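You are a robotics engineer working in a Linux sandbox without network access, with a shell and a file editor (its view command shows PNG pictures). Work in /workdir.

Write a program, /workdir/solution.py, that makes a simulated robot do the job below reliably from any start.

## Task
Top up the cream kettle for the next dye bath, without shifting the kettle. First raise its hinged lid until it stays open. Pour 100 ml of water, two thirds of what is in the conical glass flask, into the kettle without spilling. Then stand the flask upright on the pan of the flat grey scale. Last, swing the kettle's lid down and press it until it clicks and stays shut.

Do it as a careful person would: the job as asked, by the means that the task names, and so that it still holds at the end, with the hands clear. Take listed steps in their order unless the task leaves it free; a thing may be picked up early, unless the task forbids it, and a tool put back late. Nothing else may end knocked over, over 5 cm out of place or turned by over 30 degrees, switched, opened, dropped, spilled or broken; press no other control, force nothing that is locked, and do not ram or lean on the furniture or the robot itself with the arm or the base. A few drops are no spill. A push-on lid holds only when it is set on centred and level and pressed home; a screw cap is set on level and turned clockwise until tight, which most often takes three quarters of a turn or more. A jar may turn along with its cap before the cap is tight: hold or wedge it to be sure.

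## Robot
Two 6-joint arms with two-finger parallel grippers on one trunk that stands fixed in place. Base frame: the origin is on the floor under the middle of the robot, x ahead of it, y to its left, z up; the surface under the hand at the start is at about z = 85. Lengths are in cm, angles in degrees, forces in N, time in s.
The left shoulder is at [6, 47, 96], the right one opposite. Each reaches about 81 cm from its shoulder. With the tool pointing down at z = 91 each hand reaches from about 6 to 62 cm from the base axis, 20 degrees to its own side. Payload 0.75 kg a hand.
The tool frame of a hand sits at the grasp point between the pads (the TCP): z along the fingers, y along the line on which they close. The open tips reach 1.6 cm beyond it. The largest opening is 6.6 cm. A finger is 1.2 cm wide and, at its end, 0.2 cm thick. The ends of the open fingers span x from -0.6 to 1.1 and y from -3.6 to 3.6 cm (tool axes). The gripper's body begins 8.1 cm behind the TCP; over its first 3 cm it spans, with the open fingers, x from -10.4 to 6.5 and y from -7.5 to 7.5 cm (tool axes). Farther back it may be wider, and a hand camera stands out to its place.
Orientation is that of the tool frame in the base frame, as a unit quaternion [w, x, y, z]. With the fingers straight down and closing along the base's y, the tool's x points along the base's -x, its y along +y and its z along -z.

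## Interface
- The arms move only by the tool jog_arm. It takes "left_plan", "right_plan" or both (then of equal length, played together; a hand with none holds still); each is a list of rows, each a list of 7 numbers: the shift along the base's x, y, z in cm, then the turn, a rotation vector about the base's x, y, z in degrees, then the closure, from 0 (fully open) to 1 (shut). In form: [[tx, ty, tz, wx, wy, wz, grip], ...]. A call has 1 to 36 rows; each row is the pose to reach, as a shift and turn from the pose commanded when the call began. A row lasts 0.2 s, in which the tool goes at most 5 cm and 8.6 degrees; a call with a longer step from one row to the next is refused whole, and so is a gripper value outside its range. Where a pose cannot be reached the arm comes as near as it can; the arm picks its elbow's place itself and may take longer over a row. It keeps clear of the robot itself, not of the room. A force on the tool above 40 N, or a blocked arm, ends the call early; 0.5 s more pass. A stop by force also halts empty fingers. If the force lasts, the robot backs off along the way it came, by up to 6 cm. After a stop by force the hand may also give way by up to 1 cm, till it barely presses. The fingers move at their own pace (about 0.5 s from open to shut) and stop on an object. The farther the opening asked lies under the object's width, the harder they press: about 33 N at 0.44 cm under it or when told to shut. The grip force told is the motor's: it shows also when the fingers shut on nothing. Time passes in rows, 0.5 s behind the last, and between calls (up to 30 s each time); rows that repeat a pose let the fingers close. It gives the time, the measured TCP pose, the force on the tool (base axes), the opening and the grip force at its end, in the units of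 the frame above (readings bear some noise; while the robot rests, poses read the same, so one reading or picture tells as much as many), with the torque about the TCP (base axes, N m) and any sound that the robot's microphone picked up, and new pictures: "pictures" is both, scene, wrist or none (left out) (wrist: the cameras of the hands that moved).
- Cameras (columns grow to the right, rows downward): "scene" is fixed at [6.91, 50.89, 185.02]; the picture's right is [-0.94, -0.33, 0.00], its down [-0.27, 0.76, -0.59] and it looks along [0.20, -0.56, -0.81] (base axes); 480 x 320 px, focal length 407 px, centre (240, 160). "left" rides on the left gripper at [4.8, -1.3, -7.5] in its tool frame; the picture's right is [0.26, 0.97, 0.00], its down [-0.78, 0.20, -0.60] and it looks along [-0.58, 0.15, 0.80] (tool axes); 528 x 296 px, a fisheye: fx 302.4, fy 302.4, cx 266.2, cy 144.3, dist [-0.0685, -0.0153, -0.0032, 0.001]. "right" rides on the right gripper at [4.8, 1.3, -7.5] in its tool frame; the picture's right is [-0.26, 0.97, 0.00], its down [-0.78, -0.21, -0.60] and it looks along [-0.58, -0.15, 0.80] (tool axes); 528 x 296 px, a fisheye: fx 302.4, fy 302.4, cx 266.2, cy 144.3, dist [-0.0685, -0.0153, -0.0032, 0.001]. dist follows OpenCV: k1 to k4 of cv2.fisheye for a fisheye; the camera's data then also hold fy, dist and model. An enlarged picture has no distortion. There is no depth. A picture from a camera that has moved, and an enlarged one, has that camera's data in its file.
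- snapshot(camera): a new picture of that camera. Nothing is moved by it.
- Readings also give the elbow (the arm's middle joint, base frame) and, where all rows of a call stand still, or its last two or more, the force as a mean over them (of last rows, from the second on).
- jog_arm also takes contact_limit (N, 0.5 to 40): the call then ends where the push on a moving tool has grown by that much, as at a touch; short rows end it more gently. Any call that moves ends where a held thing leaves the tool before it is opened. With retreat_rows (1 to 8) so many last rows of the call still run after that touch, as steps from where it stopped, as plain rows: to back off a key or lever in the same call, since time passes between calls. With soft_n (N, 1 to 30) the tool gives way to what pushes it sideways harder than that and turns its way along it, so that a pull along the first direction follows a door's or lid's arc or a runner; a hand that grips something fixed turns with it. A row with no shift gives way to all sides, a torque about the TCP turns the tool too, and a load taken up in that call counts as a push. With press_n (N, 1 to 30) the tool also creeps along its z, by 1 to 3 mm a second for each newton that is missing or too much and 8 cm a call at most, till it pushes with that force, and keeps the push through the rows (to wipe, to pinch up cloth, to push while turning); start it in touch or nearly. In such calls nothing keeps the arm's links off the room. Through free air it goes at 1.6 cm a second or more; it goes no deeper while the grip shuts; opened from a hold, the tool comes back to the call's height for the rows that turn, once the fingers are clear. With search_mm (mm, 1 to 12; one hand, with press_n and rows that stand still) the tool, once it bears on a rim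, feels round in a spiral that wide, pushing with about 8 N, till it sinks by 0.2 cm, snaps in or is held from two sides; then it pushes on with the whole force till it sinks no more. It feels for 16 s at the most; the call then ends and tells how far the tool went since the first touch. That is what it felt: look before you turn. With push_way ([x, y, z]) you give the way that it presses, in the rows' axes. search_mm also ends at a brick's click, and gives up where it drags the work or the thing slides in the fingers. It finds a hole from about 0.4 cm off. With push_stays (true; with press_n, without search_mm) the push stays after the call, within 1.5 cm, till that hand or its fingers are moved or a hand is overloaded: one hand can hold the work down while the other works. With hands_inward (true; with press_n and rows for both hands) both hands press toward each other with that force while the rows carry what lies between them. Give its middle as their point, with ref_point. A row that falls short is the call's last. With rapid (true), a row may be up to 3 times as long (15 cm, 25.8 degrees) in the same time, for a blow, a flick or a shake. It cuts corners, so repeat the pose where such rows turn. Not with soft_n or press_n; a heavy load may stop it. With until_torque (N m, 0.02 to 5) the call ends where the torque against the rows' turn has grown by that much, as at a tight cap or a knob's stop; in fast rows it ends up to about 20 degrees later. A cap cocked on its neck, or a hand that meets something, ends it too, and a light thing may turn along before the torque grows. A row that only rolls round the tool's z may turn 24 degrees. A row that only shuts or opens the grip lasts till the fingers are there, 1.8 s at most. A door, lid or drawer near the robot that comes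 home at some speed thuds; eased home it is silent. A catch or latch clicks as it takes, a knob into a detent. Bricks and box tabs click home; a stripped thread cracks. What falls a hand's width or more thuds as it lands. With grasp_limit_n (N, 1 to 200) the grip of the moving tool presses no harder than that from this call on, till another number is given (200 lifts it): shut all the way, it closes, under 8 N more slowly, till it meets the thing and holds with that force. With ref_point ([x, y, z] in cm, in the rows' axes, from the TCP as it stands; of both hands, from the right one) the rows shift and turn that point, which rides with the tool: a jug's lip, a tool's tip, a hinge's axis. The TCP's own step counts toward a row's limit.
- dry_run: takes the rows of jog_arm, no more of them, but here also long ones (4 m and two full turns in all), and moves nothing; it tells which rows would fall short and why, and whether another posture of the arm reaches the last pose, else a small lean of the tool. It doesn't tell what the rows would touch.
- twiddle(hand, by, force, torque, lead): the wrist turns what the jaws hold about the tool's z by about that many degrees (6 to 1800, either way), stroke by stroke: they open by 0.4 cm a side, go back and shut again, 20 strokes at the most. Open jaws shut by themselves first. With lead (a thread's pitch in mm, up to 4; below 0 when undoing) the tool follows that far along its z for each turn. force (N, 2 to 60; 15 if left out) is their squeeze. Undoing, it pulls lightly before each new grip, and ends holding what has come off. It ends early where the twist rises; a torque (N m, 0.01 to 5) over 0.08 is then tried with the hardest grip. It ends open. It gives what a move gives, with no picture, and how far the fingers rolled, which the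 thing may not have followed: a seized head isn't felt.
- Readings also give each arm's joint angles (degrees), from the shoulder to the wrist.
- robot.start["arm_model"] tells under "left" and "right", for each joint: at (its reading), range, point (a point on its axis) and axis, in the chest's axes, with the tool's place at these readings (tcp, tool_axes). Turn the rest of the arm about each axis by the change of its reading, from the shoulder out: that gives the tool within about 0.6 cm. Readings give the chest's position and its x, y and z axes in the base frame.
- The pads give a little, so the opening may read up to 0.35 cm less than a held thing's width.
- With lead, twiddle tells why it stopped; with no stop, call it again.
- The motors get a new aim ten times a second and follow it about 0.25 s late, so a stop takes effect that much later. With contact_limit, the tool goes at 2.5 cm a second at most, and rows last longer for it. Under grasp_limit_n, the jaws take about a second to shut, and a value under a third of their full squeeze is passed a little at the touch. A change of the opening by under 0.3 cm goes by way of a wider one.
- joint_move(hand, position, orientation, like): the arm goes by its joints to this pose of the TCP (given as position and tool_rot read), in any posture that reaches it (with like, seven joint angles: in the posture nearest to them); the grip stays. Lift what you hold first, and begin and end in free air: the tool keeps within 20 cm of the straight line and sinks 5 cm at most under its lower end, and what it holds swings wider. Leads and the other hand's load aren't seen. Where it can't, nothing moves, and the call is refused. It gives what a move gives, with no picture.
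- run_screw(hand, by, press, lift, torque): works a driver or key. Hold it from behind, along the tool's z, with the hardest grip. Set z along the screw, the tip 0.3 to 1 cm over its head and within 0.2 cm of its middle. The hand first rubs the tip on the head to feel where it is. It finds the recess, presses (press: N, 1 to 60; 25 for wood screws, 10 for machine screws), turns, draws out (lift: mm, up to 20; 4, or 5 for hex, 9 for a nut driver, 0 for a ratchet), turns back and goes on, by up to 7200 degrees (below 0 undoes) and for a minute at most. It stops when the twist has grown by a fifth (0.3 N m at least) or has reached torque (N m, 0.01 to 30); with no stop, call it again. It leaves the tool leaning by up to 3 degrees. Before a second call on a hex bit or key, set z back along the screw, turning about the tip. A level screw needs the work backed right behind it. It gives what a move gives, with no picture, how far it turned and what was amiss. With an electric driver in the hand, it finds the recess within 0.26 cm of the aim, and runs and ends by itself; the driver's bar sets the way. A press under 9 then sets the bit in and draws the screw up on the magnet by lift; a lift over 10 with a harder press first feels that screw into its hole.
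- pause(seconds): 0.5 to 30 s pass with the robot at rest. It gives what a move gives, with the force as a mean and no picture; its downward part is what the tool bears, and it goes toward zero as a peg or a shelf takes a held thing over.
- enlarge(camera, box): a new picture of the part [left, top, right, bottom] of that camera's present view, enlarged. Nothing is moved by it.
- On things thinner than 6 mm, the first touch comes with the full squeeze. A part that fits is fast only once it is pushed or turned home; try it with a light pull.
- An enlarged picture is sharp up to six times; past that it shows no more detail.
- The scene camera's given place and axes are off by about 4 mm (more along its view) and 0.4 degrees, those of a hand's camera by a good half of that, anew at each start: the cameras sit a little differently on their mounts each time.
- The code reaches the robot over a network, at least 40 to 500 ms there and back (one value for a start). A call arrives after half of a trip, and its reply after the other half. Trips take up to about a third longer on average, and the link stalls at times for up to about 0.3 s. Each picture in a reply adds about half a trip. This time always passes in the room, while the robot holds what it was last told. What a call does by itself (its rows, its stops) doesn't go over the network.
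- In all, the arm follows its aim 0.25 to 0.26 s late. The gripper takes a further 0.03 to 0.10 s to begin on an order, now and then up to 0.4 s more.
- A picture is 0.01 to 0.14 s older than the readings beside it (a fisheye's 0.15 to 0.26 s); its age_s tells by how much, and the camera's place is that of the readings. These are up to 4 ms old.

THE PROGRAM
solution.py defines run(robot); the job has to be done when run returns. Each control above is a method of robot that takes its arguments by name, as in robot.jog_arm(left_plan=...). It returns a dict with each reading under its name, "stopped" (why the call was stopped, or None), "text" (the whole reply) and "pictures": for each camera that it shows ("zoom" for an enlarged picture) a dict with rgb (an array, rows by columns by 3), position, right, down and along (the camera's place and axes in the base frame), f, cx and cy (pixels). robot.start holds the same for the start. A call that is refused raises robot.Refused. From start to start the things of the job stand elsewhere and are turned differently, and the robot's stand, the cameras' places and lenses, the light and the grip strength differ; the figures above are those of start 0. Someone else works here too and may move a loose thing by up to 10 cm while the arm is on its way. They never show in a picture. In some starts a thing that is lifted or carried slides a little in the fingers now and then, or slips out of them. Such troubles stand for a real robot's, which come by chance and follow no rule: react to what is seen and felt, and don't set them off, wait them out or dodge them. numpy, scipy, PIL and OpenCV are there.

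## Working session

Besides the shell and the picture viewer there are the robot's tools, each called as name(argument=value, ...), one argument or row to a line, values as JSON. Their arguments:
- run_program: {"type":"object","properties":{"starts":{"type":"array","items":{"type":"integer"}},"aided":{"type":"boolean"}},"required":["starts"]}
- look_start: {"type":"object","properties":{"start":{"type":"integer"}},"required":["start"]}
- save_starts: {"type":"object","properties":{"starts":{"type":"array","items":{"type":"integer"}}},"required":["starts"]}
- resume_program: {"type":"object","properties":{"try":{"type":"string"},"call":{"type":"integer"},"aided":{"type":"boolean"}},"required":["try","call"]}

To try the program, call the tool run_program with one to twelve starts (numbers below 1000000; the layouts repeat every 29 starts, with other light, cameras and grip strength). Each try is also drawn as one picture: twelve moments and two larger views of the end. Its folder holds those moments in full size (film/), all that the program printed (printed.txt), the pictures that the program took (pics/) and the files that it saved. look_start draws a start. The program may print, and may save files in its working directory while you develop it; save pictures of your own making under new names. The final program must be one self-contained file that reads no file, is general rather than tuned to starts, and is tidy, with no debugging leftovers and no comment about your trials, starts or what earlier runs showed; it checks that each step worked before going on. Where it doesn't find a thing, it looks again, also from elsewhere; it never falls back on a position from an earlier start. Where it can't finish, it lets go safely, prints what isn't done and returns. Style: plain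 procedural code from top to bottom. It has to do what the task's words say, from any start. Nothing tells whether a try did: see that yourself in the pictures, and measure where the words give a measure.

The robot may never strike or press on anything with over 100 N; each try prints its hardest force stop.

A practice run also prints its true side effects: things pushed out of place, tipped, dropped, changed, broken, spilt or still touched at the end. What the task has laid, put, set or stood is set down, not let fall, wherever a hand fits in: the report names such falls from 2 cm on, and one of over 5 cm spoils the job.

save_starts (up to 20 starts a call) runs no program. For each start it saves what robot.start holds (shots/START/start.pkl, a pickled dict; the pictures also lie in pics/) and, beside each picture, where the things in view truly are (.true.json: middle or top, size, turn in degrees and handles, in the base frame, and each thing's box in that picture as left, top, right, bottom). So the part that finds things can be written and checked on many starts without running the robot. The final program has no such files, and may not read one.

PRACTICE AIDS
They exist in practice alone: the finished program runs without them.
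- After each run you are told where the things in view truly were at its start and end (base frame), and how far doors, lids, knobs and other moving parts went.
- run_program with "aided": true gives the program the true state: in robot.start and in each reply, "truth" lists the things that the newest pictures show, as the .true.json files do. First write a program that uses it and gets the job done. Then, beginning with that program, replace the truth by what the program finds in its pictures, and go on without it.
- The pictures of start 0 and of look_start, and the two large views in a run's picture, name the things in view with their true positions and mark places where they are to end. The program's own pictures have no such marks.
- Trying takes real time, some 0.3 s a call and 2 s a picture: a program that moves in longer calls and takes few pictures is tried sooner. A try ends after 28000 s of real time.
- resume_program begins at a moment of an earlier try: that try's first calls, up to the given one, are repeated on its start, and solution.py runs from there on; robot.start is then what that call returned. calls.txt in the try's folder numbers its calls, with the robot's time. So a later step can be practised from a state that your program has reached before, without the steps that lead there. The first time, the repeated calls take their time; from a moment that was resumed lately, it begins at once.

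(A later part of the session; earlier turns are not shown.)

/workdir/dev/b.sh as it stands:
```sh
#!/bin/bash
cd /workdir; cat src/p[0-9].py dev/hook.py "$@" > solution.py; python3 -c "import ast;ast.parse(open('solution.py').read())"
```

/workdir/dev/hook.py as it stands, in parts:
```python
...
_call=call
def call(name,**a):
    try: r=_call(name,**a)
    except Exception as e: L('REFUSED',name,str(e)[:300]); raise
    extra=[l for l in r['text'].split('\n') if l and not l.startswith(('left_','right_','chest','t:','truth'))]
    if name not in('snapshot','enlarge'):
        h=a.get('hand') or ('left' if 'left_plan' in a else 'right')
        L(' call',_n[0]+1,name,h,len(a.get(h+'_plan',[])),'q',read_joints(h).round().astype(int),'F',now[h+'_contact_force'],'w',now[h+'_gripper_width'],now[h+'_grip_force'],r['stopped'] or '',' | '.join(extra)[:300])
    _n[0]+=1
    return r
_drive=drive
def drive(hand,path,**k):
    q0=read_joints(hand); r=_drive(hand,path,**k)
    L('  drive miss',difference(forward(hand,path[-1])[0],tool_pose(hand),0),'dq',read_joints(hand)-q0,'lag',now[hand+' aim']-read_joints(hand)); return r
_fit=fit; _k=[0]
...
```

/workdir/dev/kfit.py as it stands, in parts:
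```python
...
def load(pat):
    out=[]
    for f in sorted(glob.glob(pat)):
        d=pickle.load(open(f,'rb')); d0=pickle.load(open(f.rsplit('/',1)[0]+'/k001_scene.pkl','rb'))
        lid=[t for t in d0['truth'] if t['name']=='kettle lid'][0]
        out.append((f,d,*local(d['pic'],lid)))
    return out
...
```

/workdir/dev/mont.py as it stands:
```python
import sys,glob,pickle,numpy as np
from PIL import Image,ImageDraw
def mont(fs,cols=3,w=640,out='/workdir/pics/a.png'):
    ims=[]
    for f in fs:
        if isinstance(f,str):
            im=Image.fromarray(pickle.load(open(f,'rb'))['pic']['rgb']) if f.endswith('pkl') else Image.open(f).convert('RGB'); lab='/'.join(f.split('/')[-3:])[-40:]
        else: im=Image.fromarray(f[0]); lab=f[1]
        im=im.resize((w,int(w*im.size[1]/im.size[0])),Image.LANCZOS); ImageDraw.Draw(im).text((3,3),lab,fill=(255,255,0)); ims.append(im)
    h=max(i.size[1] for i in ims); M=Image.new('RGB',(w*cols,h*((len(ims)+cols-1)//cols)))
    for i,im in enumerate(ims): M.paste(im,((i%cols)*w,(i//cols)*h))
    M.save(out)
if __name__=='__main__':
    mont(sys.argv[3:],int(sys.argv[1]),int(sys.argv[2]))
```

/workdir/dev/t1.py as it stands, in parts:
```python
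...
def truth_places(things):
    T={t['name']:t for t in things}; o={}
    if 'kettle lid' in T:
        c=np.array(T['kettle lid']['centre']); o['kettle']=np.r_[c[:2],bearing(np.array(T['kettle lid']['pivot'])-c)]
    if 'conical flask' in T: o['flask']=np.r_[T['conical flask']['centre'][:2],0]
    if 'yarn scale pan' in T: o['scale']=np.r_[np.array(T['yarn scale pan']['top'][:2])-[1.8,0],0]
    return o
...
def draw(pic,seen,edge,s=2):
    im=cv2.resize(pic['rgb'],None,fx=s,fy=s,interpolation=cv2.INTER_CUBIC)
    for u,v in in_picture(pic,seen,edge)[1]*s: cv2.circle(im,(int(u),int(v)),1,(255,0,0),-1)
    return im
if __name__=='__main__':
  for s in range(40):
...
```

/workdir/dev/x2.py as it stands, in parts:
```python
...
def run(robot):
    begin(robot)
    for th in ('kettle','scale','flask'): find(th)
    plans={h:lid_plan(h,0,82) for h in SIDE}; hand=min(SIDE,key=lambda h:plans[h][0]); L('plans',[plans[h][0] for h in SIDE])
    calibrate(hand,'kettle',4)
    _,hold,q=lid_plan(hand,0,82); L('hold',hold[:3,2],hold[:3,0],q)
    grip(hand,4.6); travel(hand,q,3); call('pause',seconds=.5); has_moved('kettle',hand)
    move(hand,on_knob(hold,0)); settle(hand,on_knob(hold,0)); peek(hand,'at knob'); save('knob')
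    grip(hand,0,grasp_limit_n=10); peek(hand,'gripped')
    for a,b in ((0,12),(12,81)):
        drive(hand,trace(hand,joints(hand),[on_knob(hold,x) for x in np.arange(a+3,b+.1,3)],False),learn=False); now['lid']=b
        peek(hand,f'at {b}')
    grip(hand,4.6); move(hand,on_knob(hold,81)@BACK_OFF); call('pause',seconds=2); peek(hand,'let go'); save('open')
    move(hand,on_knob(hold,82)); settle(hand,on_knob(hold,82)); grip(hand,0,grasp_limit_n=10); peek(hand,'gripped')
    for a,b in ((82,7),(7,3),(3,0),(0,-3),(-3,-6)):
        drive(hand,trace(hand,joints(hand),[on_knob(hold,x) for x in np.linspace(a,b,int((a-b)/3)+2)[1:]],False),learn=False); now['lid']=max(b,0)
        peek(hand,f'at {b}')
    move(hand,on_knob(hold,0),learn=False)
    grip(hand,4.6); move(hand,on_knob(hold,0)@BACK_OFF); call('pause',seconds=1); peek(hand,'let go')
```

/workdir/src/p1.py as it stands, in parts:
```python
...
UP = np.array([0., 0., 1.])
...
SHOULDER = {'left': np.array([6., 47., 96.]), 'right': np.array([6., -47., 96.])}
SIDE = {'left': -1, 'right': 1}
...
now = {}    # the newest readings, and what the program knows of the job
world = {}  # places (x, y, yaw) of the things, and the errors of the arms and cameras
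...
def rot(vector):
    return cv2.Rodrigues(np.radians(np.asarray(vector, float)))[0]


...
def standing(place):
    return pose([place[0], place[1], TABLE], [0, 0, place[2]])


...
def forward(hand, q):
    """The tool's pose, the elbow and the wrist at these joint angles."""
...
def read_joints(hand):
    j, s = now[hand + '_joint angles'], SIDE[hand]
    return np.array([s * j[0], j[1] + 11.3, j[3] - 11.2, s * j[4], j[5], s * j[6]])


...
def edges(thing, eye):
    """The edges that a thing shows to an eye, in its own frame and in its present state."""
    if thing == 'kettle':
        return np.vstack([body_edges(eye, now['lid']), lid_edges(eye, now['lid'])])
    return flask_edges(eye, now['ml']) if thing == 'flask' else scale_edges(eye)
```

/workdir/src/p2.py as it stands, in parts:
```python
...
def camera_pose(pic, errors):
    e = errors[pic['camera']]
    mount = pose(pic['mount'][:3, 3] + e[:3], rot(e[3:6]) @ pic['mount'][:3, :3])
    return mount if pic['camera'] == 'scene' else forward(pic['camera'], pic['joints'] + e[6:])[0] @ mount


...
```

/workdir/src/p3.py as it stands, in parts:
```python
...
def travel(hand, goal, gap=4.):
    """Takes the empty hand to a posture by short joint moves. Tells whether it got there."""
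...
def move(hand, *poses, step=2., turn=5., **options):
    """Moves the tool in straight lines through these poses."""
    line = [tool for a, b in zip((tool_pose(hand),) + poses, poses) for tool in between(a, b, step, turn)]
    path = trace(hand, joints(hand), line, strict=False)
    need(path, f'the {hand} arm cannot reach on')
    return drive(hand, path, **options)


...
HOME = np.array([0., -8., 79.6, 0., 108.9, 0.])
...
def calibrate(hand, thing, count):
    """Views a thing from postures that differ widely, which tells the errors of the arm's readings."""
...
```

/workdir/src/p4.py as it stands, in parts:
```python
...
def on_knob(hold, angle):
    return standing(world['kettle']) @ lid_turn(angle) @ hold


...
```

run_program(
  starts=[3],
  aided=true,
)

```text
start 3: the program ran to its end; ended at 102 s after 80 calls; force stops 0; side effects: none; picture: runs/012_start3/film.png
truly, at the start (base frame, cm): kettle lid middle [38.0, 11.5, 104.9], turned to -0.0 degrees (shut 0.0, open 82.0); conical flask middle [28.9, -35.0, 92.2], turned 40.0 degrees; kettle middle [38.9, 14.2, 94.8], turned 72.0 degrees; yarn scale pan top [45.8, -15.0, 86.8], turned -90.0 degrees; wad of wool waste middle [29.5, -50.5, 85.7], turned 10.0 degrees; wad of wool waste middle [35.0, -53.5, 85.7], turned -40.0 degrees; wad of wool waste middle [41.0, -51.5, 85.7], turned -90.0 degrees; empty paper tube middle [50.0, -64.0, 86.4], turned 90.0 degrees; yarn scale tare button middle [35.4, -20.5, 86.9], slid to -0.0 (shut 0.0, open 0.2); lint roller middle [60.2, -34.9, 87.6], turned 0.0 degrees; threaded madder yarn cop middle [70.0, -59.0, 101.8], turned -90.0 degrees; rust yarn cop middle [53.5, 72.5, 87.6], turned 83.0 degrees
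truly, at the end (base frame, cm): kettle lid middle [37.9, 11.6, 104.9], turned to -0.0 degrees (shut 0.0, open 82.0); conical flask middle [28.9, -35.0, 92.2], turned 40.0 degrees; kettle middle [38.9, 14.3, 94.8], turned 72.0 degrees; yarn scale pan top [45.8, -15.0, 86.8], turned -90.0 degrees; kettle switch middle [48.8, 13.6, 87.2], turned to 0.0 degrees (shut 0.0, open 14.0); wad of wool waste middle [29.5, -50.5, 85.7], turned 10.0 degrees; wad of wool waste middle [35.0, -53.5, 85.7], turned -40.0 degrees; wad of wool waste middle [41.0, -51.5, 85.7], turned -90.0 degrees; yarn scale middle [44.0, -15.0, 85.9], turned -90.0 degrees; yarn scale tare button middle [35.4, -20.5, 86.9], slid to -0.0 (shut 0.0, open 0.2); empty paper tube middle [50.0, -64.0, 86.4], turned 90.0 degrees; lint roller middle [60.2, -34.9, 87.6], turned 0.0 degrees; threaded madder yarn cop middle [70.0, -59.0, 101.8], turned -90.0 degrees
truly, parts that move: kettle lid turns from 0 (shut) to 82 (open) degrees: -0 at the start, -0 to 82 on the way, -0 at the end; yarn scale tare button slides from 0 (shut) to 2 (open) mm: -0 at the start, -0 to -0 on the way, -0 at the end; kettle switch turns from 0 (shut) to 14 (open) degrees: -0 at the start, -0 to -0 on the way, 0 at the end
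```

```bash
cd /workdir; R=$(ls -d runs/*_start3 | tail -1); sed -n '/hold/,$p' $R/log.txt | grep -v ' fit' | sed "s/, 'flask.*//" | cut -c1-250
```

```text
[25.9] hold [0.48, -0.82, -0.31] [0.15, -0.27, 0.95] [-81.26, 26.42, 79.51, 71.84, 88.01, 73.9]
[28.8]  call 27 jog_arm left 3 q [-22, -18, 132, -118, 31, -70] F [2.9, 1.3, -8.5] w 4.6 0.0  left joints allow a turn about the tool's z of: [240.0, -100.0]
[30.3]  call 28 joint_move left 0 q [-27, -20, 116, -112, 41, -47] F [0.7, -0.3, -7.3] w 4.6 0.1  
[32.3]  call 29 joint_move left 0 q [-42, -9, 102, -63, 56, -8] F [-7.9, 6.8, -7.5] w 4.6 0.1  
[34.3]  call 30 joint_move left 0 q [-57, 2, 88, -14, 71, 30] F [-6.1, 10.3, -7.6] w 4.6 0.2  
[36.2]  call 31 joint_move left 0 q [-73, 14, 74, 35, 86, 68] F [-2.9, 14.2, -8.3] w 4.6 0.0  
[37.8]  call 32 joint_move left 0 q [-80, 26, 80, 66, 87, 73] F [2.7, -2.5, 4.5] w 4.6 0.1  
[39.1]  call 33 pause right 0 q [0, -8, 80, 0, 109, 0] F [-0.8, 0.6, -0.1] w 6.61 0.1  
[39.1]  remember kettle [37.74, 11.56, 71.82] left [-0.13, -0.04, 0.23, -0.11, 0.03, 0.01, -1.4, 0.44, -0.05, 4.66, 0.78, 0.21] misfit [2.3, 1.2, 0.9, 1.2, 1.6, 4.6, 2.3, 1.7] [38.0, 11.5, 72.0]
[41.4]  call 35 jog_arm left 3 q [-72, 28, 82, 70, 79, 73] F [-3.2, -4.8, 7.5] w 4.64 0.7  left joints allow a turn about the tool's z of: [100.0, -240.0]
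[41.4]   drive miss [-0.92, 0.01, 0.25, 0.49, -0.2, 1.4] dq [7.3, 1.9, 2.3, 2.7, -8.0, -0.7] lag [0.31, -0.38, -0.07, 0.37, -0.34, -0.32]
[42.4]  call 36 jog_arm left 1 q [-72, 27, 82, 70, 79, 72] F [0.1, -0.2, -6.9] w 4.6 0.1  left joints allow a turn about the tool's z of: [100.0, -240.0]
[42.4]   drive miss [0.0, 0.02, 0.02, -0.26, -0.02, -0.33] dq [0.1, -1.0, -0.3, 0.2, -0.4, -0.5] lag [0.26, -2.26, -1.04, 0.3, -0.04, 0.05]
[42.4] PEEK at knob scene -1.0 0.35 0.11 {'lid': -0.0, 'kettle': [38.0, 11.5, 72.0]
[42.4] PEEK at knob left -1.0 0.28 0.12 {'lid': -0.0, 'kettle': [38.0, 11.5, 72.0]
[42.4] SAVED knob after call 38
[47.0]  call 39 jog_arm left 3 q [-72, 27, 82, 70, 79, 72] F [2.3, -7.7, -0.9] w 2.24 8.7  left joints allow a turn about the tool's z of: [100.0, -240.0]
[47.0] PEEK gripped scene 0.0 0.33 0.1 {'lid': 0.4, 'kettle': [38.0, 11.5, 72.0]
[47.0] PEEK gripped left -1.0 0.29 0.13 {'lid': 0.4, 'kettle': [38.0, 11.5, 72.0]
[50.7]  call 42 jog_arm left 4 q [-70, 22, 82, 64, 74, 69] F [6.9, -19.1, 1.7] w 2.24 9.2  left joints allow a turn about the tool's z of: [100.0, -240.0]
[50.7]   drive miss [0.09, 0.11, -0.02, -0.15, -0.09, -0.19] dq [1.7, -4.7, 0.3, -5.5, -4.8, -3.4] lag [0.22, -2.27, 0.03, -0.12, 0.08, -0.03]
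[50.7] PEEK at 12 scene 10.0 0.38 0.11 {'lid': 10.8, 'kettle': [38.0, 11.5, 72.0]
[50.7] PEEK at 12 left 11.0 0.31 0.11 {'lid': 10.8, 'kettle': [38.0, 11.5, 72.0]
[57.6]  call 45 jog_arm left 23 q [-43, -6, 101, 16, 28, 66] F [11.8, -13.0, 0.7] w 2.17 9.3  left joints allow a turn about the tool's z of: [110.0, -240.0]
[57.6]   drive miss [0.19, -0.26, 0.14, 1.01, 0.6, 0.47] dq [27.3, -27.6, 19.2, -48.3, -46.4, -3.0] lag [0.23, -2.58, 0.05, -0.47, -1.16, 0.2]
[57.6] PEEK at 81 scene 82.0 0.23 0.08 {'lid': 78.2, 'kettle': [38.0, 11.6, 73.0]
[57.6] PEEK at 81 left 79.0 0.17 0.04 {'lid': 78.2, 'kettle': [38.0, 11.6, 73.0]
[60.7]  call 48 jog_arm left 3 q [-43, -7, 101, 16, 27, 66] F [5.4, -4.4, -1.2] w 4.6 0.0  left joints allow a turn about the tool's z of: [110.0, -240.0]
[62.1]  call 49 jog_arm left 3 q [-46, -17, 103, 15, 35, 67] F [8.9, -6.3, 4.8] w 4.6 0.0  left joints allow a turn about the tool's z of: [100.0, -240.0]
[62.1]   drive miss [0.1, 0.48, -0.75, -0.87, -0.11, 0.19] dq [-2.6, -10.2, 2.0, -1.0, 8.3, 1.1] lag [-0.26, -1.23, 0.04, 0.04, 0.08, -0.2]
[64.9]  call 50 pause right 0 q [0, -8, 80, 0, 109, 0] F [-0.5, 0.3, -0.1] w 6.61 0.1  
[64.9] PEEK let go scene 84.0 0.23 0.07 {'lid': 82.0, 'kettle': [38.0, 11.6, 73.0]
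[64.9] PEEK let go left 88.0 0.23 0.06 {'lid': 82.0, 'kettle': [38.0, 11.6, 73.0]
[64.9] SAVED open after call 52
[67.9]  call 53 jog_arm left 4 q [-43, -5, 102, 15, 26, 66] F [-8.9, 6.6, -5.6] w 4.6 0.1  left joints allow a turn about the tool's z of: [110.0, -240.0]
[67.9]   drive miss [-0.04, -0.48, 0.5, 0.85, 0.28, -0.22] dq [2.9, 11.6, -1.4, -0.2, -9.4, -1.3] lag [0.42, 0.0, -0.85, -0.68, -0.55, 0.48]
[68.9]  call 54 jog_arm left 1 q [-42, -6, 102, 13, 26, 68] F [-0.6, -1.7, -6.8] w 4.6 0.0  left joints allow a turn about the tool's z of: [110.0, -240.0]
[68.9]   drive miss [-0.03, 0.22, -0.17, -0.37, -0.28, 0.1] dq [0.3, -1.0, -0.2, -1.4, -0.3, 1.9] lag [0.31, -1.77, -0.75, 0.01, -0.38, 0.06]
[69.9]  call 55 jog_arm left 1 q [-43, -6, 102, 14, 26, 67] F [0.6, 2.1, 2.7] w 4.6 0.1  left joints allow a turn about the tool's z of: [110.0, -240.0]
[69.9]   drive miss [-0.1, -0.21, 0.2, 0.55, 0.05, 0.56] dq [-0.3, 0.6, 0.0, 0.8, 0.5, -0.5] lag [-0.01, -0.14, 0.16, 0.39, -0.22, -0.66]
[71.0]  call 56 jog_arm left 1 q [-42, -7, 102, 14, 25, 66] F [8.3, -8.3, 5.2] w 4.6 0.1  left joints allow a turn about the tool's z of: [110.0, -240.0]
[71.0]   drive miss [0.18, 0.26, -0.24, -0.65, 0.01, -0.75] dq [0.5, -0.8, 0.2, -0.3, -0.7, -0.7] lag [0.18, -1.71, 0.07, 0.08, -0.35, -0.28]
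[75.0]  call 57 jog_arm left 3 q [-42, -7, 102, 14, 25, 66] F [5.2, -6.5, -1.0] w 0.0 15.0  left joints allow a turn about the tool's z of: [110.0, -240.0] | heard: click
[75.0] PEEK gripped scene 0.0 0.35 0.1 {'lid': -0.0, 'kettle': [37.9, 11.6, 72.0]
[75.0] PEEK gripped left 10.0 0.23 0.14 {'lid': -0.0, 'kettle': [37.9, 11.6, 72.0]
[82.5]  call 60 jog_arm left 26 q [-71, 24, 82, 67, 76, 71] F [-4.1, 13.4, 1.1] w 0.0 15.2  left joints allow a turn about the tool's z of: [100.0, -240.0]
[82.5]   drive miss [0.06, 0.16, 0.1, -0.05, 0.55, 0.3] dq [-29.1, 31.2, -20.4, 53.4, 51.0, 4.4] lag [-0.36, -0.08, -0.48, -0.01, 0.09, 0.04]
[82.5] PEEK at 7 scene -1.0 0.33 0.11 {'lid': -0.0, 'kettle': [37.9, 11.6, 72.0]
[82.5] PEEK at 7 left 0.0 0.39 0.11 {'lid': -0.0, 'kettle': [37.9, 11.6, 72.0]
[85.1]  call 63 jog_arm left 2 q [-72, 26, 81, 69, 78, 72] F [-2.3, 13.0, 4.6] w 0.0 15.3  left joints allow a turn about the tool's z of: [100.0, -240.0]
[85.1]   drive miss [0.62, 0.17, -0.02, -0.4, 1.08, -0.23] dq [-0.5, 1.2, -0.2, 2.3, 1.6, 1.2] lag [-0.41, 0.39, -0.39, -0.53, 0.16, 0.13]
[85.1] PEEK at 3 scene -1.0 0.34 0.1 {'lid': -0.0, 'kettle': [37.9, 11.6, 72.0]
[85.1] PEEK at 3 left -1.0 0.37 0.11 {'lid': -0.0, 'kettle': [37.9, 11.6, 72.0]
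[87.8]  call 66 jog_arm left 2 q [-72, 26, 82, 71, 79, 73] F [2.8, 0.6, 13.8] w 0.0 15.6  left joints allow a turn about the tool's z of: [100.0, -240.0]
[87.8]   drive miss [1.01, 0.05, -0.07, -0.52, 1.45, -0.48] dq [-0.3, 0.8, 0.1, 1.7, 1.2, 1.0] lag [-0.46, 0.81, 0.3, -0.9, 0.16, 0.1]
[87.8] PEEK at 0 scene -1.0 0.34 0.11 {'lid': -0.0, 'kettle': [37.9, 11.6, 72.0]
[87.8] PEEK at 0 left -1.0 0.34 0.11 {'lid': -0.0, 'kettle': [37.9, 11.6, 72.0]
[90.4]  call 69 jog_arm left 2 q [-72, 28, 82, 73, 81, 73] F [-0.4, 6.9, 13.7] w 0.0 15.5  left joints allow a turn about the tool's z of: [100.0, -250.0]
[90.4]   drive miss [1.33, -0.03, -0.16, -0.52, 2.07, -0.92] dq [-0.4, 1.0, 0.1, 1.9, 1.4, 0.6] lag [-0.38, 1.01, 0.22, -1.46, -0.08, 0.46]
[90.4] PEEK at -3 scene -1.0 0.34 0.1 {'lid': -0.0, 'kettle': [37.9, 11.6, 72.0]
[90.4] PEEK at -3 left 0.0 0.34 0.12 {'lid': -0.0, 'kettle': [37.9, 11.6, 72.0]
[93.0]  call 72 jog_arm left 2 q [-73, 28, 82, 75, 82, 74] F [-1.1, 9.1, 16.8] w 0.0 15.5  left joints allow a turn about the tool's z of: [100.0, -250.0]
[93.0]   drive miss [1.83, -0.19, -0.19, -0.42, 2.41, -1.38] dq [-0.2, 0.8, -0.1, 1.6, 1.3, 1.1] lag [-0.46, 1.39, 0.48, -1.73, -0.27, 0.31]
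[93.0] PEEK at -6 scene -1.0 0.35 0.1 {'lid': -0.0, 'kettle': [37.9, 11.6, 72.0]
[93.0] PEEK at -6 left -1.0 0.32 0.13 {'lid': -0.0, 'kettle': [37.9, 11.6, 72.0]
[95.8]  call 75 jog_arm left 2 q [-72, 26, 82, 71, 79, 73] F [5.6, -12.9, 7.3] w 0.0 15.1  left joints allow a turn about the tool's z of: [100.0, -240.0]
[95.8]   drive miss [1.0, -0.01, -0.1, -0.56, 1.15, -0.62] dq [0.6, -2.0, 0.1, -3.8, -2.8, -1.7] lag [0.04, -0.99, 0.2, -1.1, -0.24, -0.3]
[97.6]  call 76 jog_arm left 3 q [-72, 26, 82, 70, 79, 72] F [0.8, 0.2, 1.7] w 4.64 0.1  left joints allow a turn about the tool's z of: [100.0, -240.0]
[99.0]  call 77 jog_arm left 3 q [-80, 26, 80, 67, 87, 74] F [-1.2, 14.9, -2.5] w 4.64 0.0  left joints allow a turn about the tool's z of: [100.0, -240.0]
[99.0]   drive miss [-0.56, 0.13, 0.19, -0.18, -0.31, 0.79] dq [-7.6, 0.1, -1.6, -2.5, 7.7, 1.3] lag [-0.38, -0.09, -1.13, 0.28, 0.71, 0.05]
[100.8]  call 78 pause right 0 q [0, -8, 80, 0, 109, 0] F [-0.1, 1.3, 0.0] w 6.61 0.2  
[100.8] PEEK let go scene -1.0 0.36 0.1 {'lid': -0.0, 'kettle': [38.0, 11.6, 72.0]
[100.8] PEEK let go left -1.0 0.37 0.11 {'lid': -0.0, 'kettle': [38.0, 11.6, 72.0]
```

```bash
cd /workdir/dev; ls ../runs/012_start3/k0[45]*; cat > t4.py <<'E'
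from t1 import *
from mont import mont
exec(open('/workdir/src/p3.py').read())
def loadk(f):
    d=pickle.load(open(f,'rb')); world.clear(); world.update(d['world']); now.update(d['now']); pic=d['pic']
    rgb=pic['rgb'].astype(np.float32); r,g,b=np.log(rgb+12).transpose(2,0,1)
    pic['layers']=cv2.GaussianBlur(np.dstack([np.log(rgb.mean(2)+12),1.2*(r-b),1.2*(g-(r+b)/2)]),(0,0),.7); return pic
if __name__=='__main__':
    ims=[]
    for f in sys.argv[1:]:
        pic=loadk(f); T=truth_places(now['truth']); a=[t for t in now['truth'] if t['name']=='kettle lid'][0]; print(a); now['lid']=a['now']
        seen=inv(camera_pose(pic,world))@standing(world['kettle']); pic['rgb']=(255*(pic['rgb']/255.)**.6).astype(np.uint8)
        ims.append((draw(pic,seen,edges('kettle',inv(seen)[:3,3])),f[-20:]))
    mont(ims,2,960)
E
python3 t4.py ../runs/012_start3/k0{46,47,51,52}_*.pkl
```

```text
../runs/012_start3/k040_scene.pkl
../runs/012_start3/k041_left.pkl
../runs/012_start3/k043_scene.pkl
../runs/012_start3/k044_left.pkl
../runs/012_start3/k046_scene.pkl
../runs/012_start3/k047_left.pkl
../runs/012_start3/k051_scene.pkl
../runs/012_start3/k052_left.pkl
../runs/012_start3/k058_scene.pkl
../runs/012_start3/k059_left.pkl
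{'name': 'kettle lid', 'centre': [39.3, 16.0, 110.6], 'handles': [[40.0, 17.9, 112.6]], 'moves': 'turns', 'axis': [-0.95, 0.3, 0.0], 'pivot': [39.7, 17.1, 104.9], 'now': 78.2, 'shut_open': [0.0, 82.0]}
{'name': 'kettle lid', 'centre': [39.3, 16.0, 110.6], 'handles': [[40.0, 17.9, 112.6]], 'moves': 'turns', 'axis': [-0.95, 0.3, 0.0], 'pivot': [39.7, 17.2, 104.9], 'now': 78.2, 'shut_open': [0.0, 82.0]}
{'name': 'kettle lid', 'centre': [39.4, 16.4, 110.6], 'handles': [[40.1, 18.4, 112.6]], 'moves': 'turns', 'axis': [-0.95, 0.3, 0.0], 'pivot': [39.7, 17.2, 104.9], 'now': 82.0, 'shut_open': [0.0, 82.0]}
{'name': 'kettle lid', 'centre': [39.4, 16.4, 110.6], 'handles': [[40.1, 18.4, 112.6]], 'moves': 'turns', 'axis': [-0.95, 0.3, 0.0], 'pivot': [39.7, 17.2, 104.9], 'now': 82.0, 'shut_open': [0.0, 82.0]}
```

View /workdir/pics/a.png

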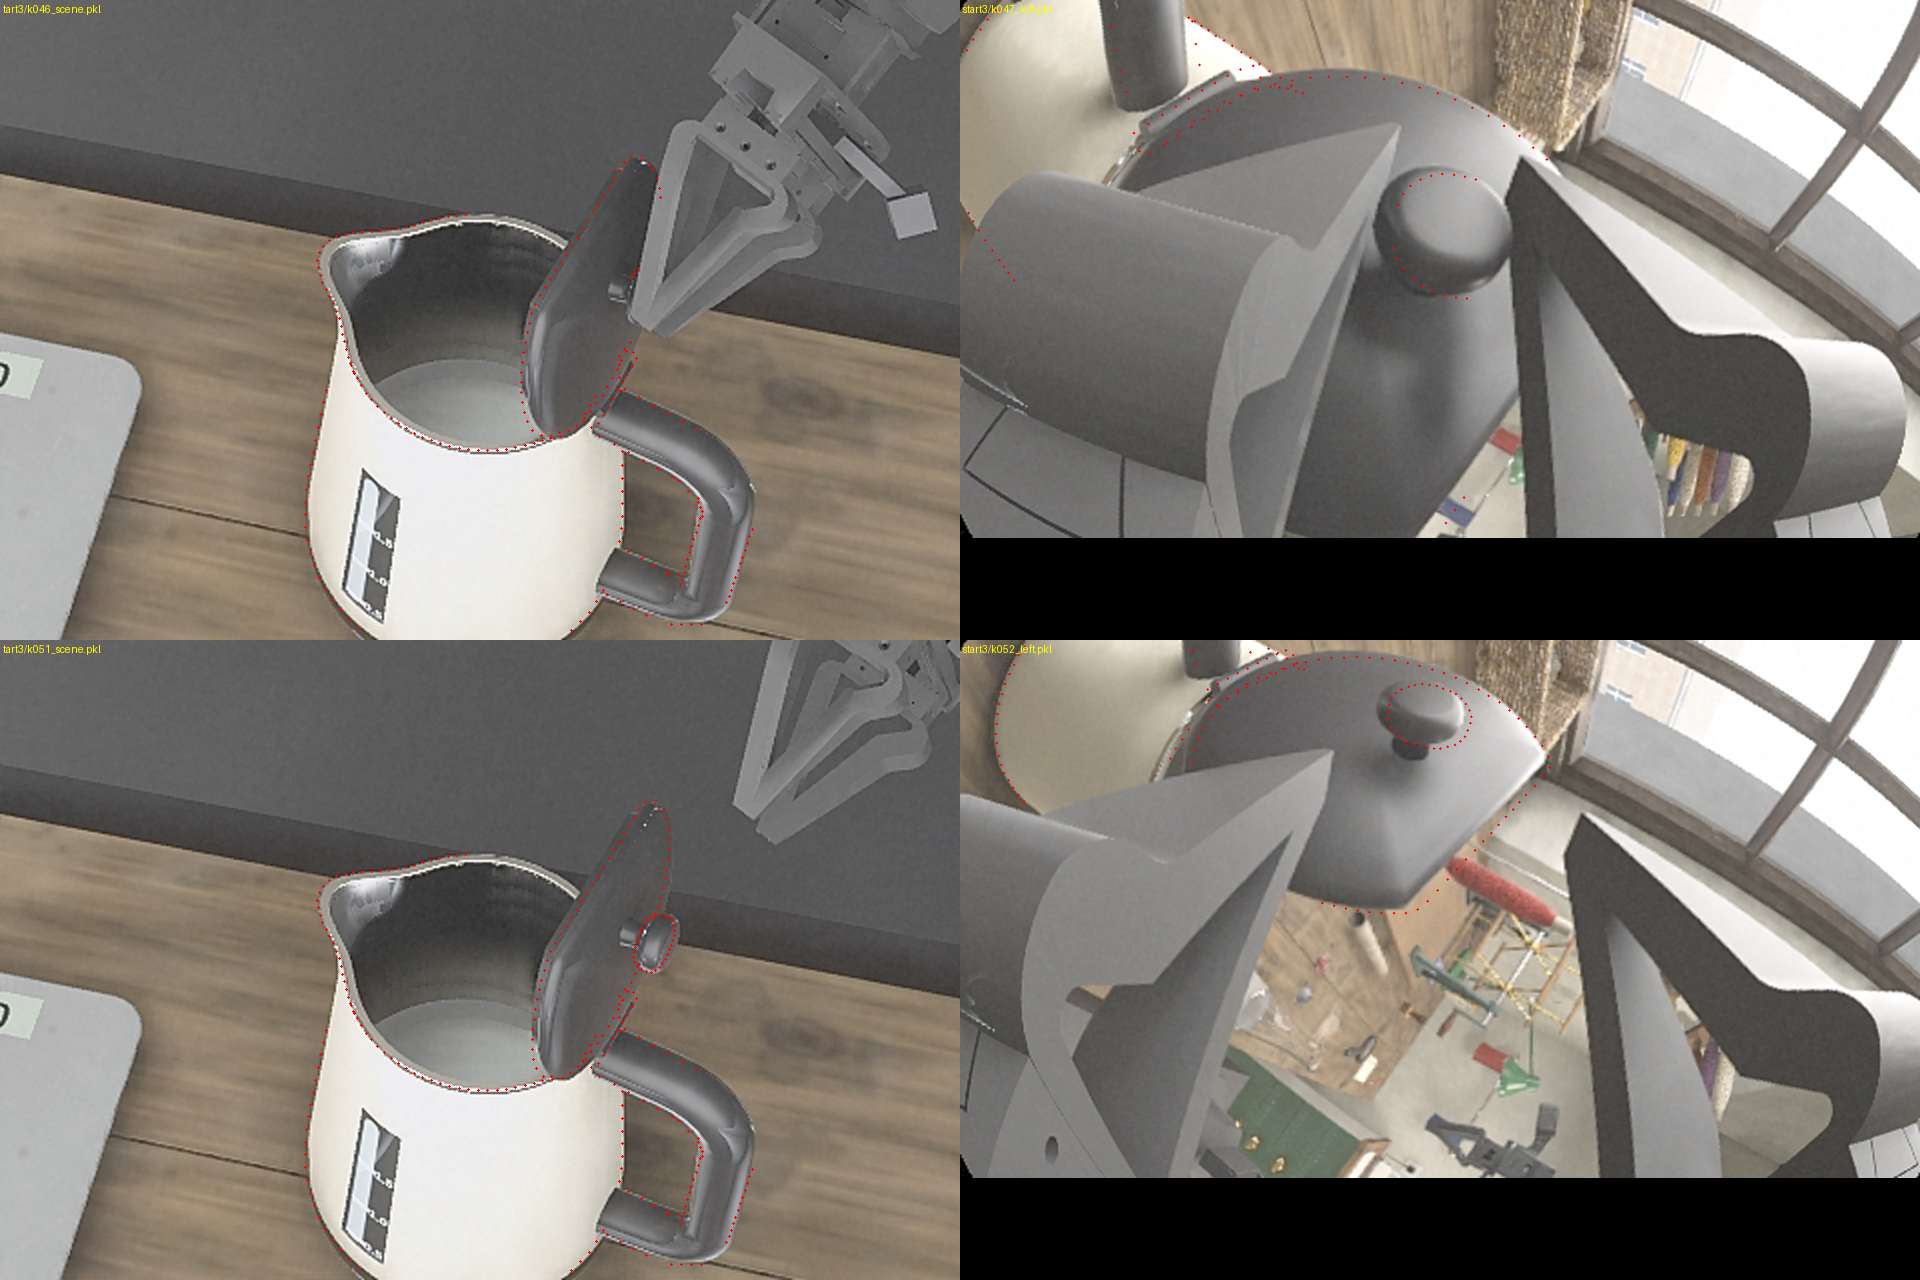

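```bash
cd /workdir/dev; head -3 ../runs/008_start3/log.txt; cat > t5.py <<'E'
from t1 import *
import re,glob
for run in sorted(glob.glob('/workdir/runs/008_start*')):
    rows=[[np.array(m.split(),float) for m in re.findall(r'\[([^\]]*)\]',l)] for l in open(run+'/log.txt')]
    Q=np.array([r[0] for r in rows]); lag=-np.array([r[1] for r in rows])
    # Bot.path shifts relative to the measured pose, so only the joints' levers and directions are reliable
    print(run[-8:],lag.std(0).round(2))
E
python3 t5.py
cd /workdir; python3 - <<'E'
s=open('dev/hook.py').read()
s=s.replace("""    _n[0]+=1
    return r
""","""    _n[0]+=1
    if name=='joint_move' and not r['stopped']:
        j=a['like']; s=SIDE[h]; print(h,*_q0.round(2),s*j[0],j[1]+11.3,j[3]-11.2,s*j[4],j[5],s*j[6],*read_joints(h).round(2),file=_lag,flush=True)
    return r
_lag=open('lag.txt','w')
""").replace("    try: r=_call(name,**a)","    _q0=read_joints(a.get('hand','left'))\n    try: r=_call(name,**a)").replace("'chest','t:','truth')","'chest','t:','truth','left joints','right joints')")
open('dev/hook.py','w').write(s)
s=open('dev/x2.py').read()
s=s[:s.index("    move(hand,on_knob(hold,82)); settle")]+"""    now['lid']=82.; calibrate(hand,'kettle',6); travel(hand,HOME); other='right' if hand=='left' else 'left'
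    calibrate(other,'kettle',6)
"""
open('dev/x3.py','w').write(s)
E
dev/b.sh dev/x3.py
```

```text
[-22. -20. 122. -83.  32. -97.] [-0.1  1.  -0.8  3.2 -0.  -2.7] [ 0.3  -0.11 -0.51] 7.8
[ -33.   -9.  102.  -44.   36. -122.] [ 0.2 -0.8  0.8 -1.   0.1  0.5] [-0.36  0.25  0.14] 11.9
[-63.   8.  76.   7.  84. -40.] [ 0.3  1.2 -1.8 -0.8  2.2  0.9] [-0.1  -0.06  0.15] 20.9
_start13 [ 7.48  1.77  1.36  3.95 11.9   8.31]
8_start2 [0.97 2.07 3.21 6.18 5.04 3.26]
8_start3 [ 1.14  2.    3.54 17.04  6.24 13.03]
```

run_program(
  starts=[3,1,13],
  aided=true,
)

```text
start 3: the program ran to its end; ended at 144 s after 118 calls; force stops 0; side effects: none; picture: runs/013_start3/film.png
truly, at the start (base frame, cm): kettle lid middle [38.0, 11.5, 104.9], turned to -0.0 degrees (shut 0.0, open 82.0); conical flask middle [28.9, -35.0, 92.2], turned 40.0 degrees; kettle middle [38.9, 14.2, 94.8], turned 72.0 degrees; yarn scale pan top [45.8, -15.0, 86.8], turned -90.0 degrees; wad of wool waste middle [29.5, -50.5, 85.7], turned 10.0 degrees; wad of wool waste middle [35.0, -53.5, 85.7], turned -40.0 degrees; wad of wool waste middle [41.0, -51.5, 85.7], turned -90.0 degrees; empty paper tube middle [50.0, -64.0, 86.4], turned 90.0 degrees; yarn scale tare button middle [35.4, -20.5, 86.9], slid to -0.0 (shut 0.0, open 0.2); lint roller middle [60.2, -34.9, 87.6], turned 0.0 degrees; threaded madder yarn cop middle [70.0, -59.0, 101.8], turned -90.0 degrees; rust yarn cop middle [53.5, 72.5, 87.6], turned 83.0 degrees
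truly, at the end (base frame, cm): kettle lid middle [39.4, 16.3, 110.6], turned to 81.9 degrees (shut 0.0, open 82.0); conical flask middle [28.9, -35.0, 92.2], turned 40.0 degrees; kettle middle [38.8, 14.3, 94.8], turned 72.0 degrees; yarn scale pan top [45.8, -15.0, 86.8], turned -90.0 degrees; yarn scale middle [44.0, -15.0, 85.9], turned -90.0 degrees; kettle switch middle [48.7, 13.6, 87.2], turned to 0.0 degrees (shut 0.0, open 14.0); rust yarn cop middle [53.5, 72.5, 87.6], turned 83.0 degrees
truly, parts that move: kettle lid turns from 0 (shut) to 82 (open) degrees: -0 at the start, -0 to 81.9 on the way, 81.9 at the end; yarn scale tare button slides from 0 (shut) to 2 (open) mm: -0 at the start, -0 to -0 on the way, -0 at the end; kettle switch turns from 0 (shut) to 14 (open) degrees: -0 at the start, -0 to -0 on the way, 0 at the end; lint roller drum turns from 0 (shut) to 360 (open) degrees: -0 at the start, -0 to -0 on the way, -0 at the end

start 1: the program crashed; ended at 100 s after 93 calls; force stops 0; side effects: none; picture: runs/013_start1/film.png
truly, at the start (base frame, cm): kettle lid middle [34.9, 8.8, 104.9], turned to -0.0 degrees (shut 0.0, open 82.0); conical flask middle [32.0, -39.9, 92.2], turned 145.0 degrees; kettle middle [37.7, 8.4, 94.8], turned -7.0 degrees; yarn scale pan top [45.8, -20.0, 86.8], turned -90.0 degrees; wad of wool waste middle [29.5, -55.5, 85.7], turned 10.0 degrees; wad of wool waste middle [35.0, -58.5, 85.7], turned -40.0 degrees; wad of wool waste middle [41.0, -56.5, 85.7], turned -90.0 degrees; yarn scale tare button middle [35.4, -25.5, 86.9], slid to -0.0 (shut 0.0, open 0.2); lint roller middle [60.2, -39.9, 87.6], turned 0.0 degrees; rust yarn cop middle [53.5, 67.5, 87.6], turned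 83.0 degrees; empty paper tube middle [50.0, -69.0, 86.4], turned 90.0 degrees; yarn scale middle [44.0, -20.0, 85.9], turned -90.0 degrees
truly, at the end (base frame, cm): kettle lid middle [39.7, 8.3, 110.6], turned to 82.0 degrees (shut 0.0, open 82.0); conical flask middle [32.0, -39.9, 92.2], turned 145.0 degrees; kettle middle [37.6, 8.5, 94.8], turned -5.0 degrees; yarn scale pan top [45.8, -20.0, 86.8], turned -90.0 degrees; wad of wool waste middle [29.5, -55.5, 85.7], turned 10.0 degrees; wad of wool waste middle [35.0, -58.5, 85.7], turned -40.0 degrees; wad of wool waste middle [41.0, -56.5, 85.7], turned -90.0 degrees; kettle switch middle [39.1, -1.4, 87.2], turned to 0.0 degrees (shut 0.0, open 14.0); yarn scale tare button middle [35.4, -25.5, 86.9], slid to -0.0 (shut 0.0, open 0.2); navy yarn ball middle [60.6, 17.6, 87.3], turned -173.0 degrees; lint roller middle [60.2, -39.9, 87.6], turned 0.0 degrees; empty paper tube middle [50.0, -69.0, 86.4], turned 90.0 degrees; yarn scale middle [44.0, -20.0, 85.9], turned -90.0 degrees; silver marl yarn cop middle [73.7, 18.2, 91.9], turned 83.0 degrees
truly, parts that move: kettle lid turns from 0 (shut) to 82 (open) degrees: -0 at the start, -0 to 82 on the way, 82 at the end; yarn scale tare button slides from 0 (shut) to 2 (open) mm: -0 at the start, -0 to -0 on the way, -0 at the end; kettle switch turns from 0 (shut) to 14 (open) degrees: -0 at the start, -0 to -0 on the way, 0 at the end; lint roller drum turns from 0 (shut) to 360 (open) degrees: -0 at the start, -0 to -0 on the way, -0 at the end; stapler arm turns from 0 (shut) to 9 (open) degrees: -0 at the start, -0 to -0 on the way, -0 at the end
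Traceback (most recent call last):
  File "solution.py", line 892, in run
    calibrate(other,'kettle',6)
    ~~~~~~~~~^^^^^^^^^^^^^^^^^^
  File "solution.py", line 765, in calibrate
    if travel(hand, q, gap):
       ~~~~~~^^^^^^^^^^^^^^
  File "solution.py", line 571, in travel
    reply = call('joint_move', hand=hand, position=tool[:3, 3].tolist(),
  File "solution.py", line 838, in call
    try: r=_call(name,**a)
           ~~~~~^^^^^^^^^^
  File "solution.py", line 546, in call
    reply = getattr(now['robot'], name)(**arguments)
Refused: it found no way there; nothing moved

start 13: the program crashed; ended at 18 s after 18 calls; force stops 0; side effects: none; picture: runs/013_start13/film.png
truly, at the start (base frame, cm): kettle lid middle [37.5, 16.1, 104.9], turned to -0.0 degrees (shut 0.0, open 82.0); conical flask middle [33.1, -39.3, 92.2], turned -171.0 degrees; kettle middle [35.4, 14.2, 94.8], turned -136.0 degrees; yarn scale pan top [45.8, -15.0, 86.8], turned -90.0 degrees; wad of wool waste middle [29.5, -50.5, 85.7], turned 10.0 degrees; wad of wool waste middle [35.0, -53.5, 85.7], turned -40.0 degrees; wad of wool waste middle [41.0, -51.5, 85.7], turned -90.0 degrees; empty paper tube middle [50.0, -64.0, 86.4], turned 90.0 degrees; yarn scale tare button middle [35.4, -20.5, 86.9], slid to -0.0 (shut 0.0, open 0.2); lint roller middle [60.2, -34.9, 87.6], turned 0.0 degrees; kettle switch middle [27.0, 19.5, 87.2], turned to -0.0 degrees (shut 0.0, open 14.0); rust yarn cop middle [53.5, 72.5, 87.6], turned 83.0 degrees; threaded madder yarn cop middle [70.0, -59.0, 101.8], turned -90.0 degrees
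truly, at the end (base frame, cm): kettle lid middle [37.5, 16.1, 104.9], turned to -0.0 degrees (shut 0.0, open 82.0); conical flask middle [33.1, -39.3, 92.2], turned -171.0 degrees; kettle middle [35.4, 14.2, 94.8], turned -136.0 degrees; yarn scale pan top [45.8, -15.0, 86.8], turned -90.0 degrees; wad of wool waste middle [29.5, -50.5, 85.7], turned 10.0 degrees; wad of wool waste middle [35.0, -53.5, 85.7], turned -40.0 degrees; wad of wool waste middle [41.0, -51.5, 85.7], turned -90.0 degrees; empty paper tube middle [50.0, -64.0, 86.4], turned 90.0 degrees; yarn scale tare button middle [35.4, -20.5, 86.9], slid to -0.0 (shut 0.0, open 0.2); lint roller middle [60.2, -34.9, 87.6], turned 0.0 degrees; navy yarn ball middle [60.6, 22.6, 87.3], turned -173.0 degrees; threaded madder yarn cop middle [70.0, -59.0, 101.8], turned -90.0 degrees
truly, parts that move: kettle lid turns from 0 (shut) to 82 (open) degrees: -0 at the start, -0 to -0 on the way, -0 at the end; yarn scale tare button slides from 0 (shut) to 2 (open) mm: -0 at the start, -0 to -0 on the way, -0 at the end; kettle switch turns from 0 (shut) to 14 (open) degrees: -0 at the start, -0 to -0 on the way, -0 at the end
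Traceback (most recent call last):
  File "solution.py", line 882, in run
    calibrate(hand,'kettle',4)
    ~~~~~~~~~^^^^^^^^^^^^^^^^^
  File "solution.py", line 765, in calibrate
    if travel(hand, q, gap):
       ~~~~~~^^^^^^^^^^^^^^
  File "solution.py", line 571, in travel
    reply = call('joint_move', hand=hand, position=tool[:3, 3].tolist(),
  File "solution.py", line 838, in call
    try: r=_call(name,**a)
           ~~~~~^^^^^^^^^^
  File "solution.py", line 546, in call
    reply = getattr(now['robot'], name)(**arguments)
Refused: it found no way there; nothing moved
```

```bash
cd /workdir; for s in 1 13; do grep -e ' call' -e REFUSED runs/013_start$s/log.txt | tail -4 | cut -c1-120; tail -2 runs/013_start$s/calls.txt | cut -c1-400; done; grep -e PEEK -e 'miss' -e hold runs/013_start1/log.txt | sed "s/, 'flask.*//" | cut -c1-200; cat > dev/t5.py <<'E'
from t1 import *
import glob
for run in sorted(glob.glob('/workdir/runs/013_start*')):
  rows=[l.split() for l in open(run+'/lag.txt')]
  for h in SIDE:
    A=np.array([r[1:] for r in rows if r[0]==h],float)
    if len(A)<10: continue
    q0,aim,q=A[:,:6],A[:,6:12],A[:,12:]; lag=aim-q; way=np.sign(q-q0); out=[]
    for j in range(6):
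        m=abs(q-q0)[:,j]>3; X=[]
        for qq in q[m]:
            T,e,w=forward(h,qq); R0=rot([0,0,qq[0]]); R2=R0@rot([0,qq[1]-90+qq[2],0]); R4=R2@rot([qq[3],0,0])
            ax=[UP,R0[:,1],R0[:,1],R2[:,0],R4[:,1],T[:3,2]]; at=[SHOULDER[h],SHOULDER[h],e,w,w,w]
            ms=[(SHOULDER[h]+(e-SHOULDER[h])*.65,.8,1),(e+(w-e)*.45,.75,2),(w+T[:3,2]*8-T[:3,0],.8,5)]
            X.append(sum(np.cross(c-at[j],-UP*mm*.098)@ax[j] for c,mm,k in ms if k>=j))
        X=np.array(X); M=np.c_[way[m,j],X,way[m,j]*abs(X)]; c=np.linalg.lstsq(M[:,:2],lag[m,j],rcond=1e-6)[0]; c3=np.linalg.lstsq(M,lag[m,j],rcond=1e-6)[0]
        out.append(f'j{j}: {c.round(2)} rms {np.std(M[:,:2]@c-lag[m,j]):.2f} / {c3.round(2)} {np.std(M@c3-lag[m,j]):.2f} tau {X.min():.1f}..{X.max():.1f}')
    print(run[-8:],h,len(A),*out,sep='\n   ')
E
cd dev; python3 t5.py
```

```text
[96.2]  call 88 joint_move left 0 q [-26, -9, 92, -53, 77, -54] F [11.2, -2.8, 7.0] w 6.6 0.1  
[97.5]  call 89 pause right 0 q [2, -6, 80, -5, 110, 2] F [3.4, 2.4, -5.8] w 4.62 0.1  
[99.8]  call 92 joint_move left 0 q [-11, 9, 95, -73, 92, -48] F [0.7, -1.7, 5.1] w 6.6 0.0  
[99.8] REFUSED joint_move it found no way there; nothing moved
91 98.0 s snapshot
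92 99.8 s joint_move
[13.5]  call 13 joint_move left 0 q [-11, -17, 97, -57, 83, -54] F [10.9, -1.0, 9.3] w 6.59 0.1  
[14.9]  call 14 pause right 0 q [0, -8, 80, 0, 109, 0] F [-1.6, -0.3, -2.9] w 6.59 0.0  
[17.8]  call 17 joint_move left 0 q [9, -12, 118, -76, 92, -45] F [1.5, -1.1, 5.2] w 6.59 0.0  
[17.8] REFUSED joint_move it found no way there; nothing moved
16 15.8 s snapshot
17 17.8 s joint_move
[24.5] hold [-0.48, 0.82, -0.31] [-0.15, 0.27, 0.95] [40.01, 43.01, 53.13, 73.02, 72.92, 88.99]
[35.7]   drive miss [-0.87, 0.13, 0.21, 0.22, -0.42, 0.38] dq [5.7, 5.6, -6.1, 0.0, -5.1, 2.0] lag [0.35, -0.17, -0.66, -0.17, -0.3, 0.64]
[36.6]   drive miss [-0.61, -0.03, 0.52, 0.41, -0.31, 1.09] dq [0.4, 0.1, -0.4, 0.0, -0.1, 1.1] lag [0.06, -2.94, -0.53, 0.41, -0.25, -0.01]
[37.5]   drive miss [-0.22, 0.06, -0.15, -0.15, -0.11, -0.08] dq [-0.5, -0.9, 0.6, 0.1, 0.0, -1.1] lag [-0.24, -2.81, -0.19, 0.39, 0.3, 0.03]
[38.4]   drive miss [0.05, -0.13, 0.05, 0.15, 0.0, 0.07] dq [0.3, 0.0, -0.3, 0.0, 0.1, 0.5] lag [0.16, -0.69, -1.15, 0.39, 0.25, 0.37]
[38.4] PEEK at knob scene 0.0 0.37 0.13 {'lid': -0.0, 'kettle': [34.9, 8.7, -7.0]
[38.4] PEEK at knob right 0.0 0.31 0.04 {'lid': -0.0, 'kettle': [34.9, 8.7, -7.0]
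[42.1] PEEK gripped scene 0.0 0.38 0.14 {'lid': 0.2, 'kettle': [34.8, 8.7, -5.0]
[42.1] PEEK gripped right 1.0 0.26 0.04 {'lid': 0.2, 'kettle': [34.8, 8.7, -5.0]
[44.8]   drive miss [0.18, -0.02, 0.05, -0.27, -0.06, -0.3] dq [-1.4, 2.9, -3.9, 6.0, 4.0, 8.0] lag [-0.46, -0.52, -1.06, 0.58, 0.57, 0.35]
[44.8] PEEK at 12 scene 12.0 0.39 0.15 {'lid': 11.8, 'kettle': [34.8, 8.7, -5.0]
[44.8] PEEK at 12 right 12.0 0.22 0.04 {'lid': 11.8, 'kettle': [34.8, 8.7, -5.0]
[51.1]   drive miss [-0.02, 0.19, -0.08, -0.69, -0.05, -0.58] dq [-3.8, 12.2, -5.5, 40.1, 3.7, 40.7] lag [-0.28, -0.51, -0.66, 0.97, 0.02, 0.89]
[51.1] PEEK at 81 scene 75.0 0.21 0.12 {'lid': 78.6, 'kettle': [34.8, 8.7, -5.0]
[51.1] PEEK at 81 right 78.0 0.3 0.04 {'lid': 78.6, 'kettle': [34.8, 8.7, -5.0]
[54.9]   drive miss [0.08, 0.1, -0.25, -0.23, 0.3, -0.25] dq [-5.3, -2.9, 10.9, -0.4, 8.6, -5.0] lag [-0.12, -2.62, -0.75, -0.1, 0.29, 0.42]
[57.5] PEEK let go scene 82.0 0.35 0.13 {'lid': 82.0, 'kettle': [34.8, 8.7, -5.0]
[57.5] PEEK let go right 81.0 0.41 0.04 {'lid': 82.0, 'kettle': [34.8, 8.7, -5.0]
3_start1
   right
   28
   j0: [0.2 0. ] rms 0.07 / [0.2 0.  0. ] 0.07 tau 0.0..0.0
   j1: [ 1.17 -0.21] rms 0.19 / [ 0.57 -0.22  0.11] 0.10 tau 2.5..8.2
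   j2: [ 0.61 -0.11] rms 0.19 / [ 0.15 -0.11  0.13] 0.19 tau 3.2..3.9
   j3: [ 0.13 -0.67] rms 0.39 / [-0.26 -0.59  1.04] 0.35 tau -0.6..0.5
   j4: [ 0.45 -0.68] rms 0.18 / [ 0.47 -0.58 -0.19] 0.17 tau -0.3..0.6
   j5: [ 0.26 -0.37] rms 0.40 / [ 0.53 -0.83 -6.89] 0.38 tau -0.1..0.1
3_start3
   left
   31
   j0: [0.29 0.  ] rms 0.11 / [0.29 0.   0.  ] 0.11 tau 0.0..0.0
   j1: [ 0.88 -0.22] rms 0.23 / [ 0.54 -0.23  0.1 ] 0.16 tau 0.8..6.6
   j2: [ 0.61 -0.12] rms 0.15 / [ 1.13 -0.13 -0.16] 0.14 tau 2.5..3.8
   j3: [ 0.44 -0.37] rms 0.41 / [ 0.62 -0.43 -0.51] 0.40 tau -0.5..0.6
   j4: [ 0.33 -0.21] rms 0.16 / [ 0.37 -0.23 -0.14] 0.16 tau -0.4..0.6
   j5: [0.34 1.58] rms 0.48 / [ 0.45 -0.14 -4.39] 0.48 tau -0.1..0.1
3_start3
   right
   11
   j0: [0.22 0.  ] rms 0.08 / [0.22 0.   0.  ] 0.08 tau 0.0..0.0
   j1: [ 1.17 -0.22] rms 0.12 / [ 0.53 -0.23  0.12] 0.07 tau 4.1..6.5
   j2: [ 0.59 -0.13] rms 0.12 / [-0.23 -0.13  0.23] 0.10 tau 2.9..3.9
   j3: [ 0.31 -0.58] rms 0.42 / [ 0.58 -0.88 -1.19] 0.39 tau -0.4..0.5
   j4: [ 0.44 -0.12] rms 0.18 / [ 0.46 -0.15 -0.09] 0.18 tau -0.2..0.5
   j5: [ 0.32 -8.75] rms 0.40 / [ 0.18 -8.59  2.92] 0.39 tau -0.0..0.1
```

```bash
cd /workdir/dev; python3 t4.py $(ls ../runs/013_start3/k*_{left,right}.pkl | sort | tail -12 | sed -n '2p;4p;7p;8p;10p;12p') >/dev/null
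```

```text
(no output)
```

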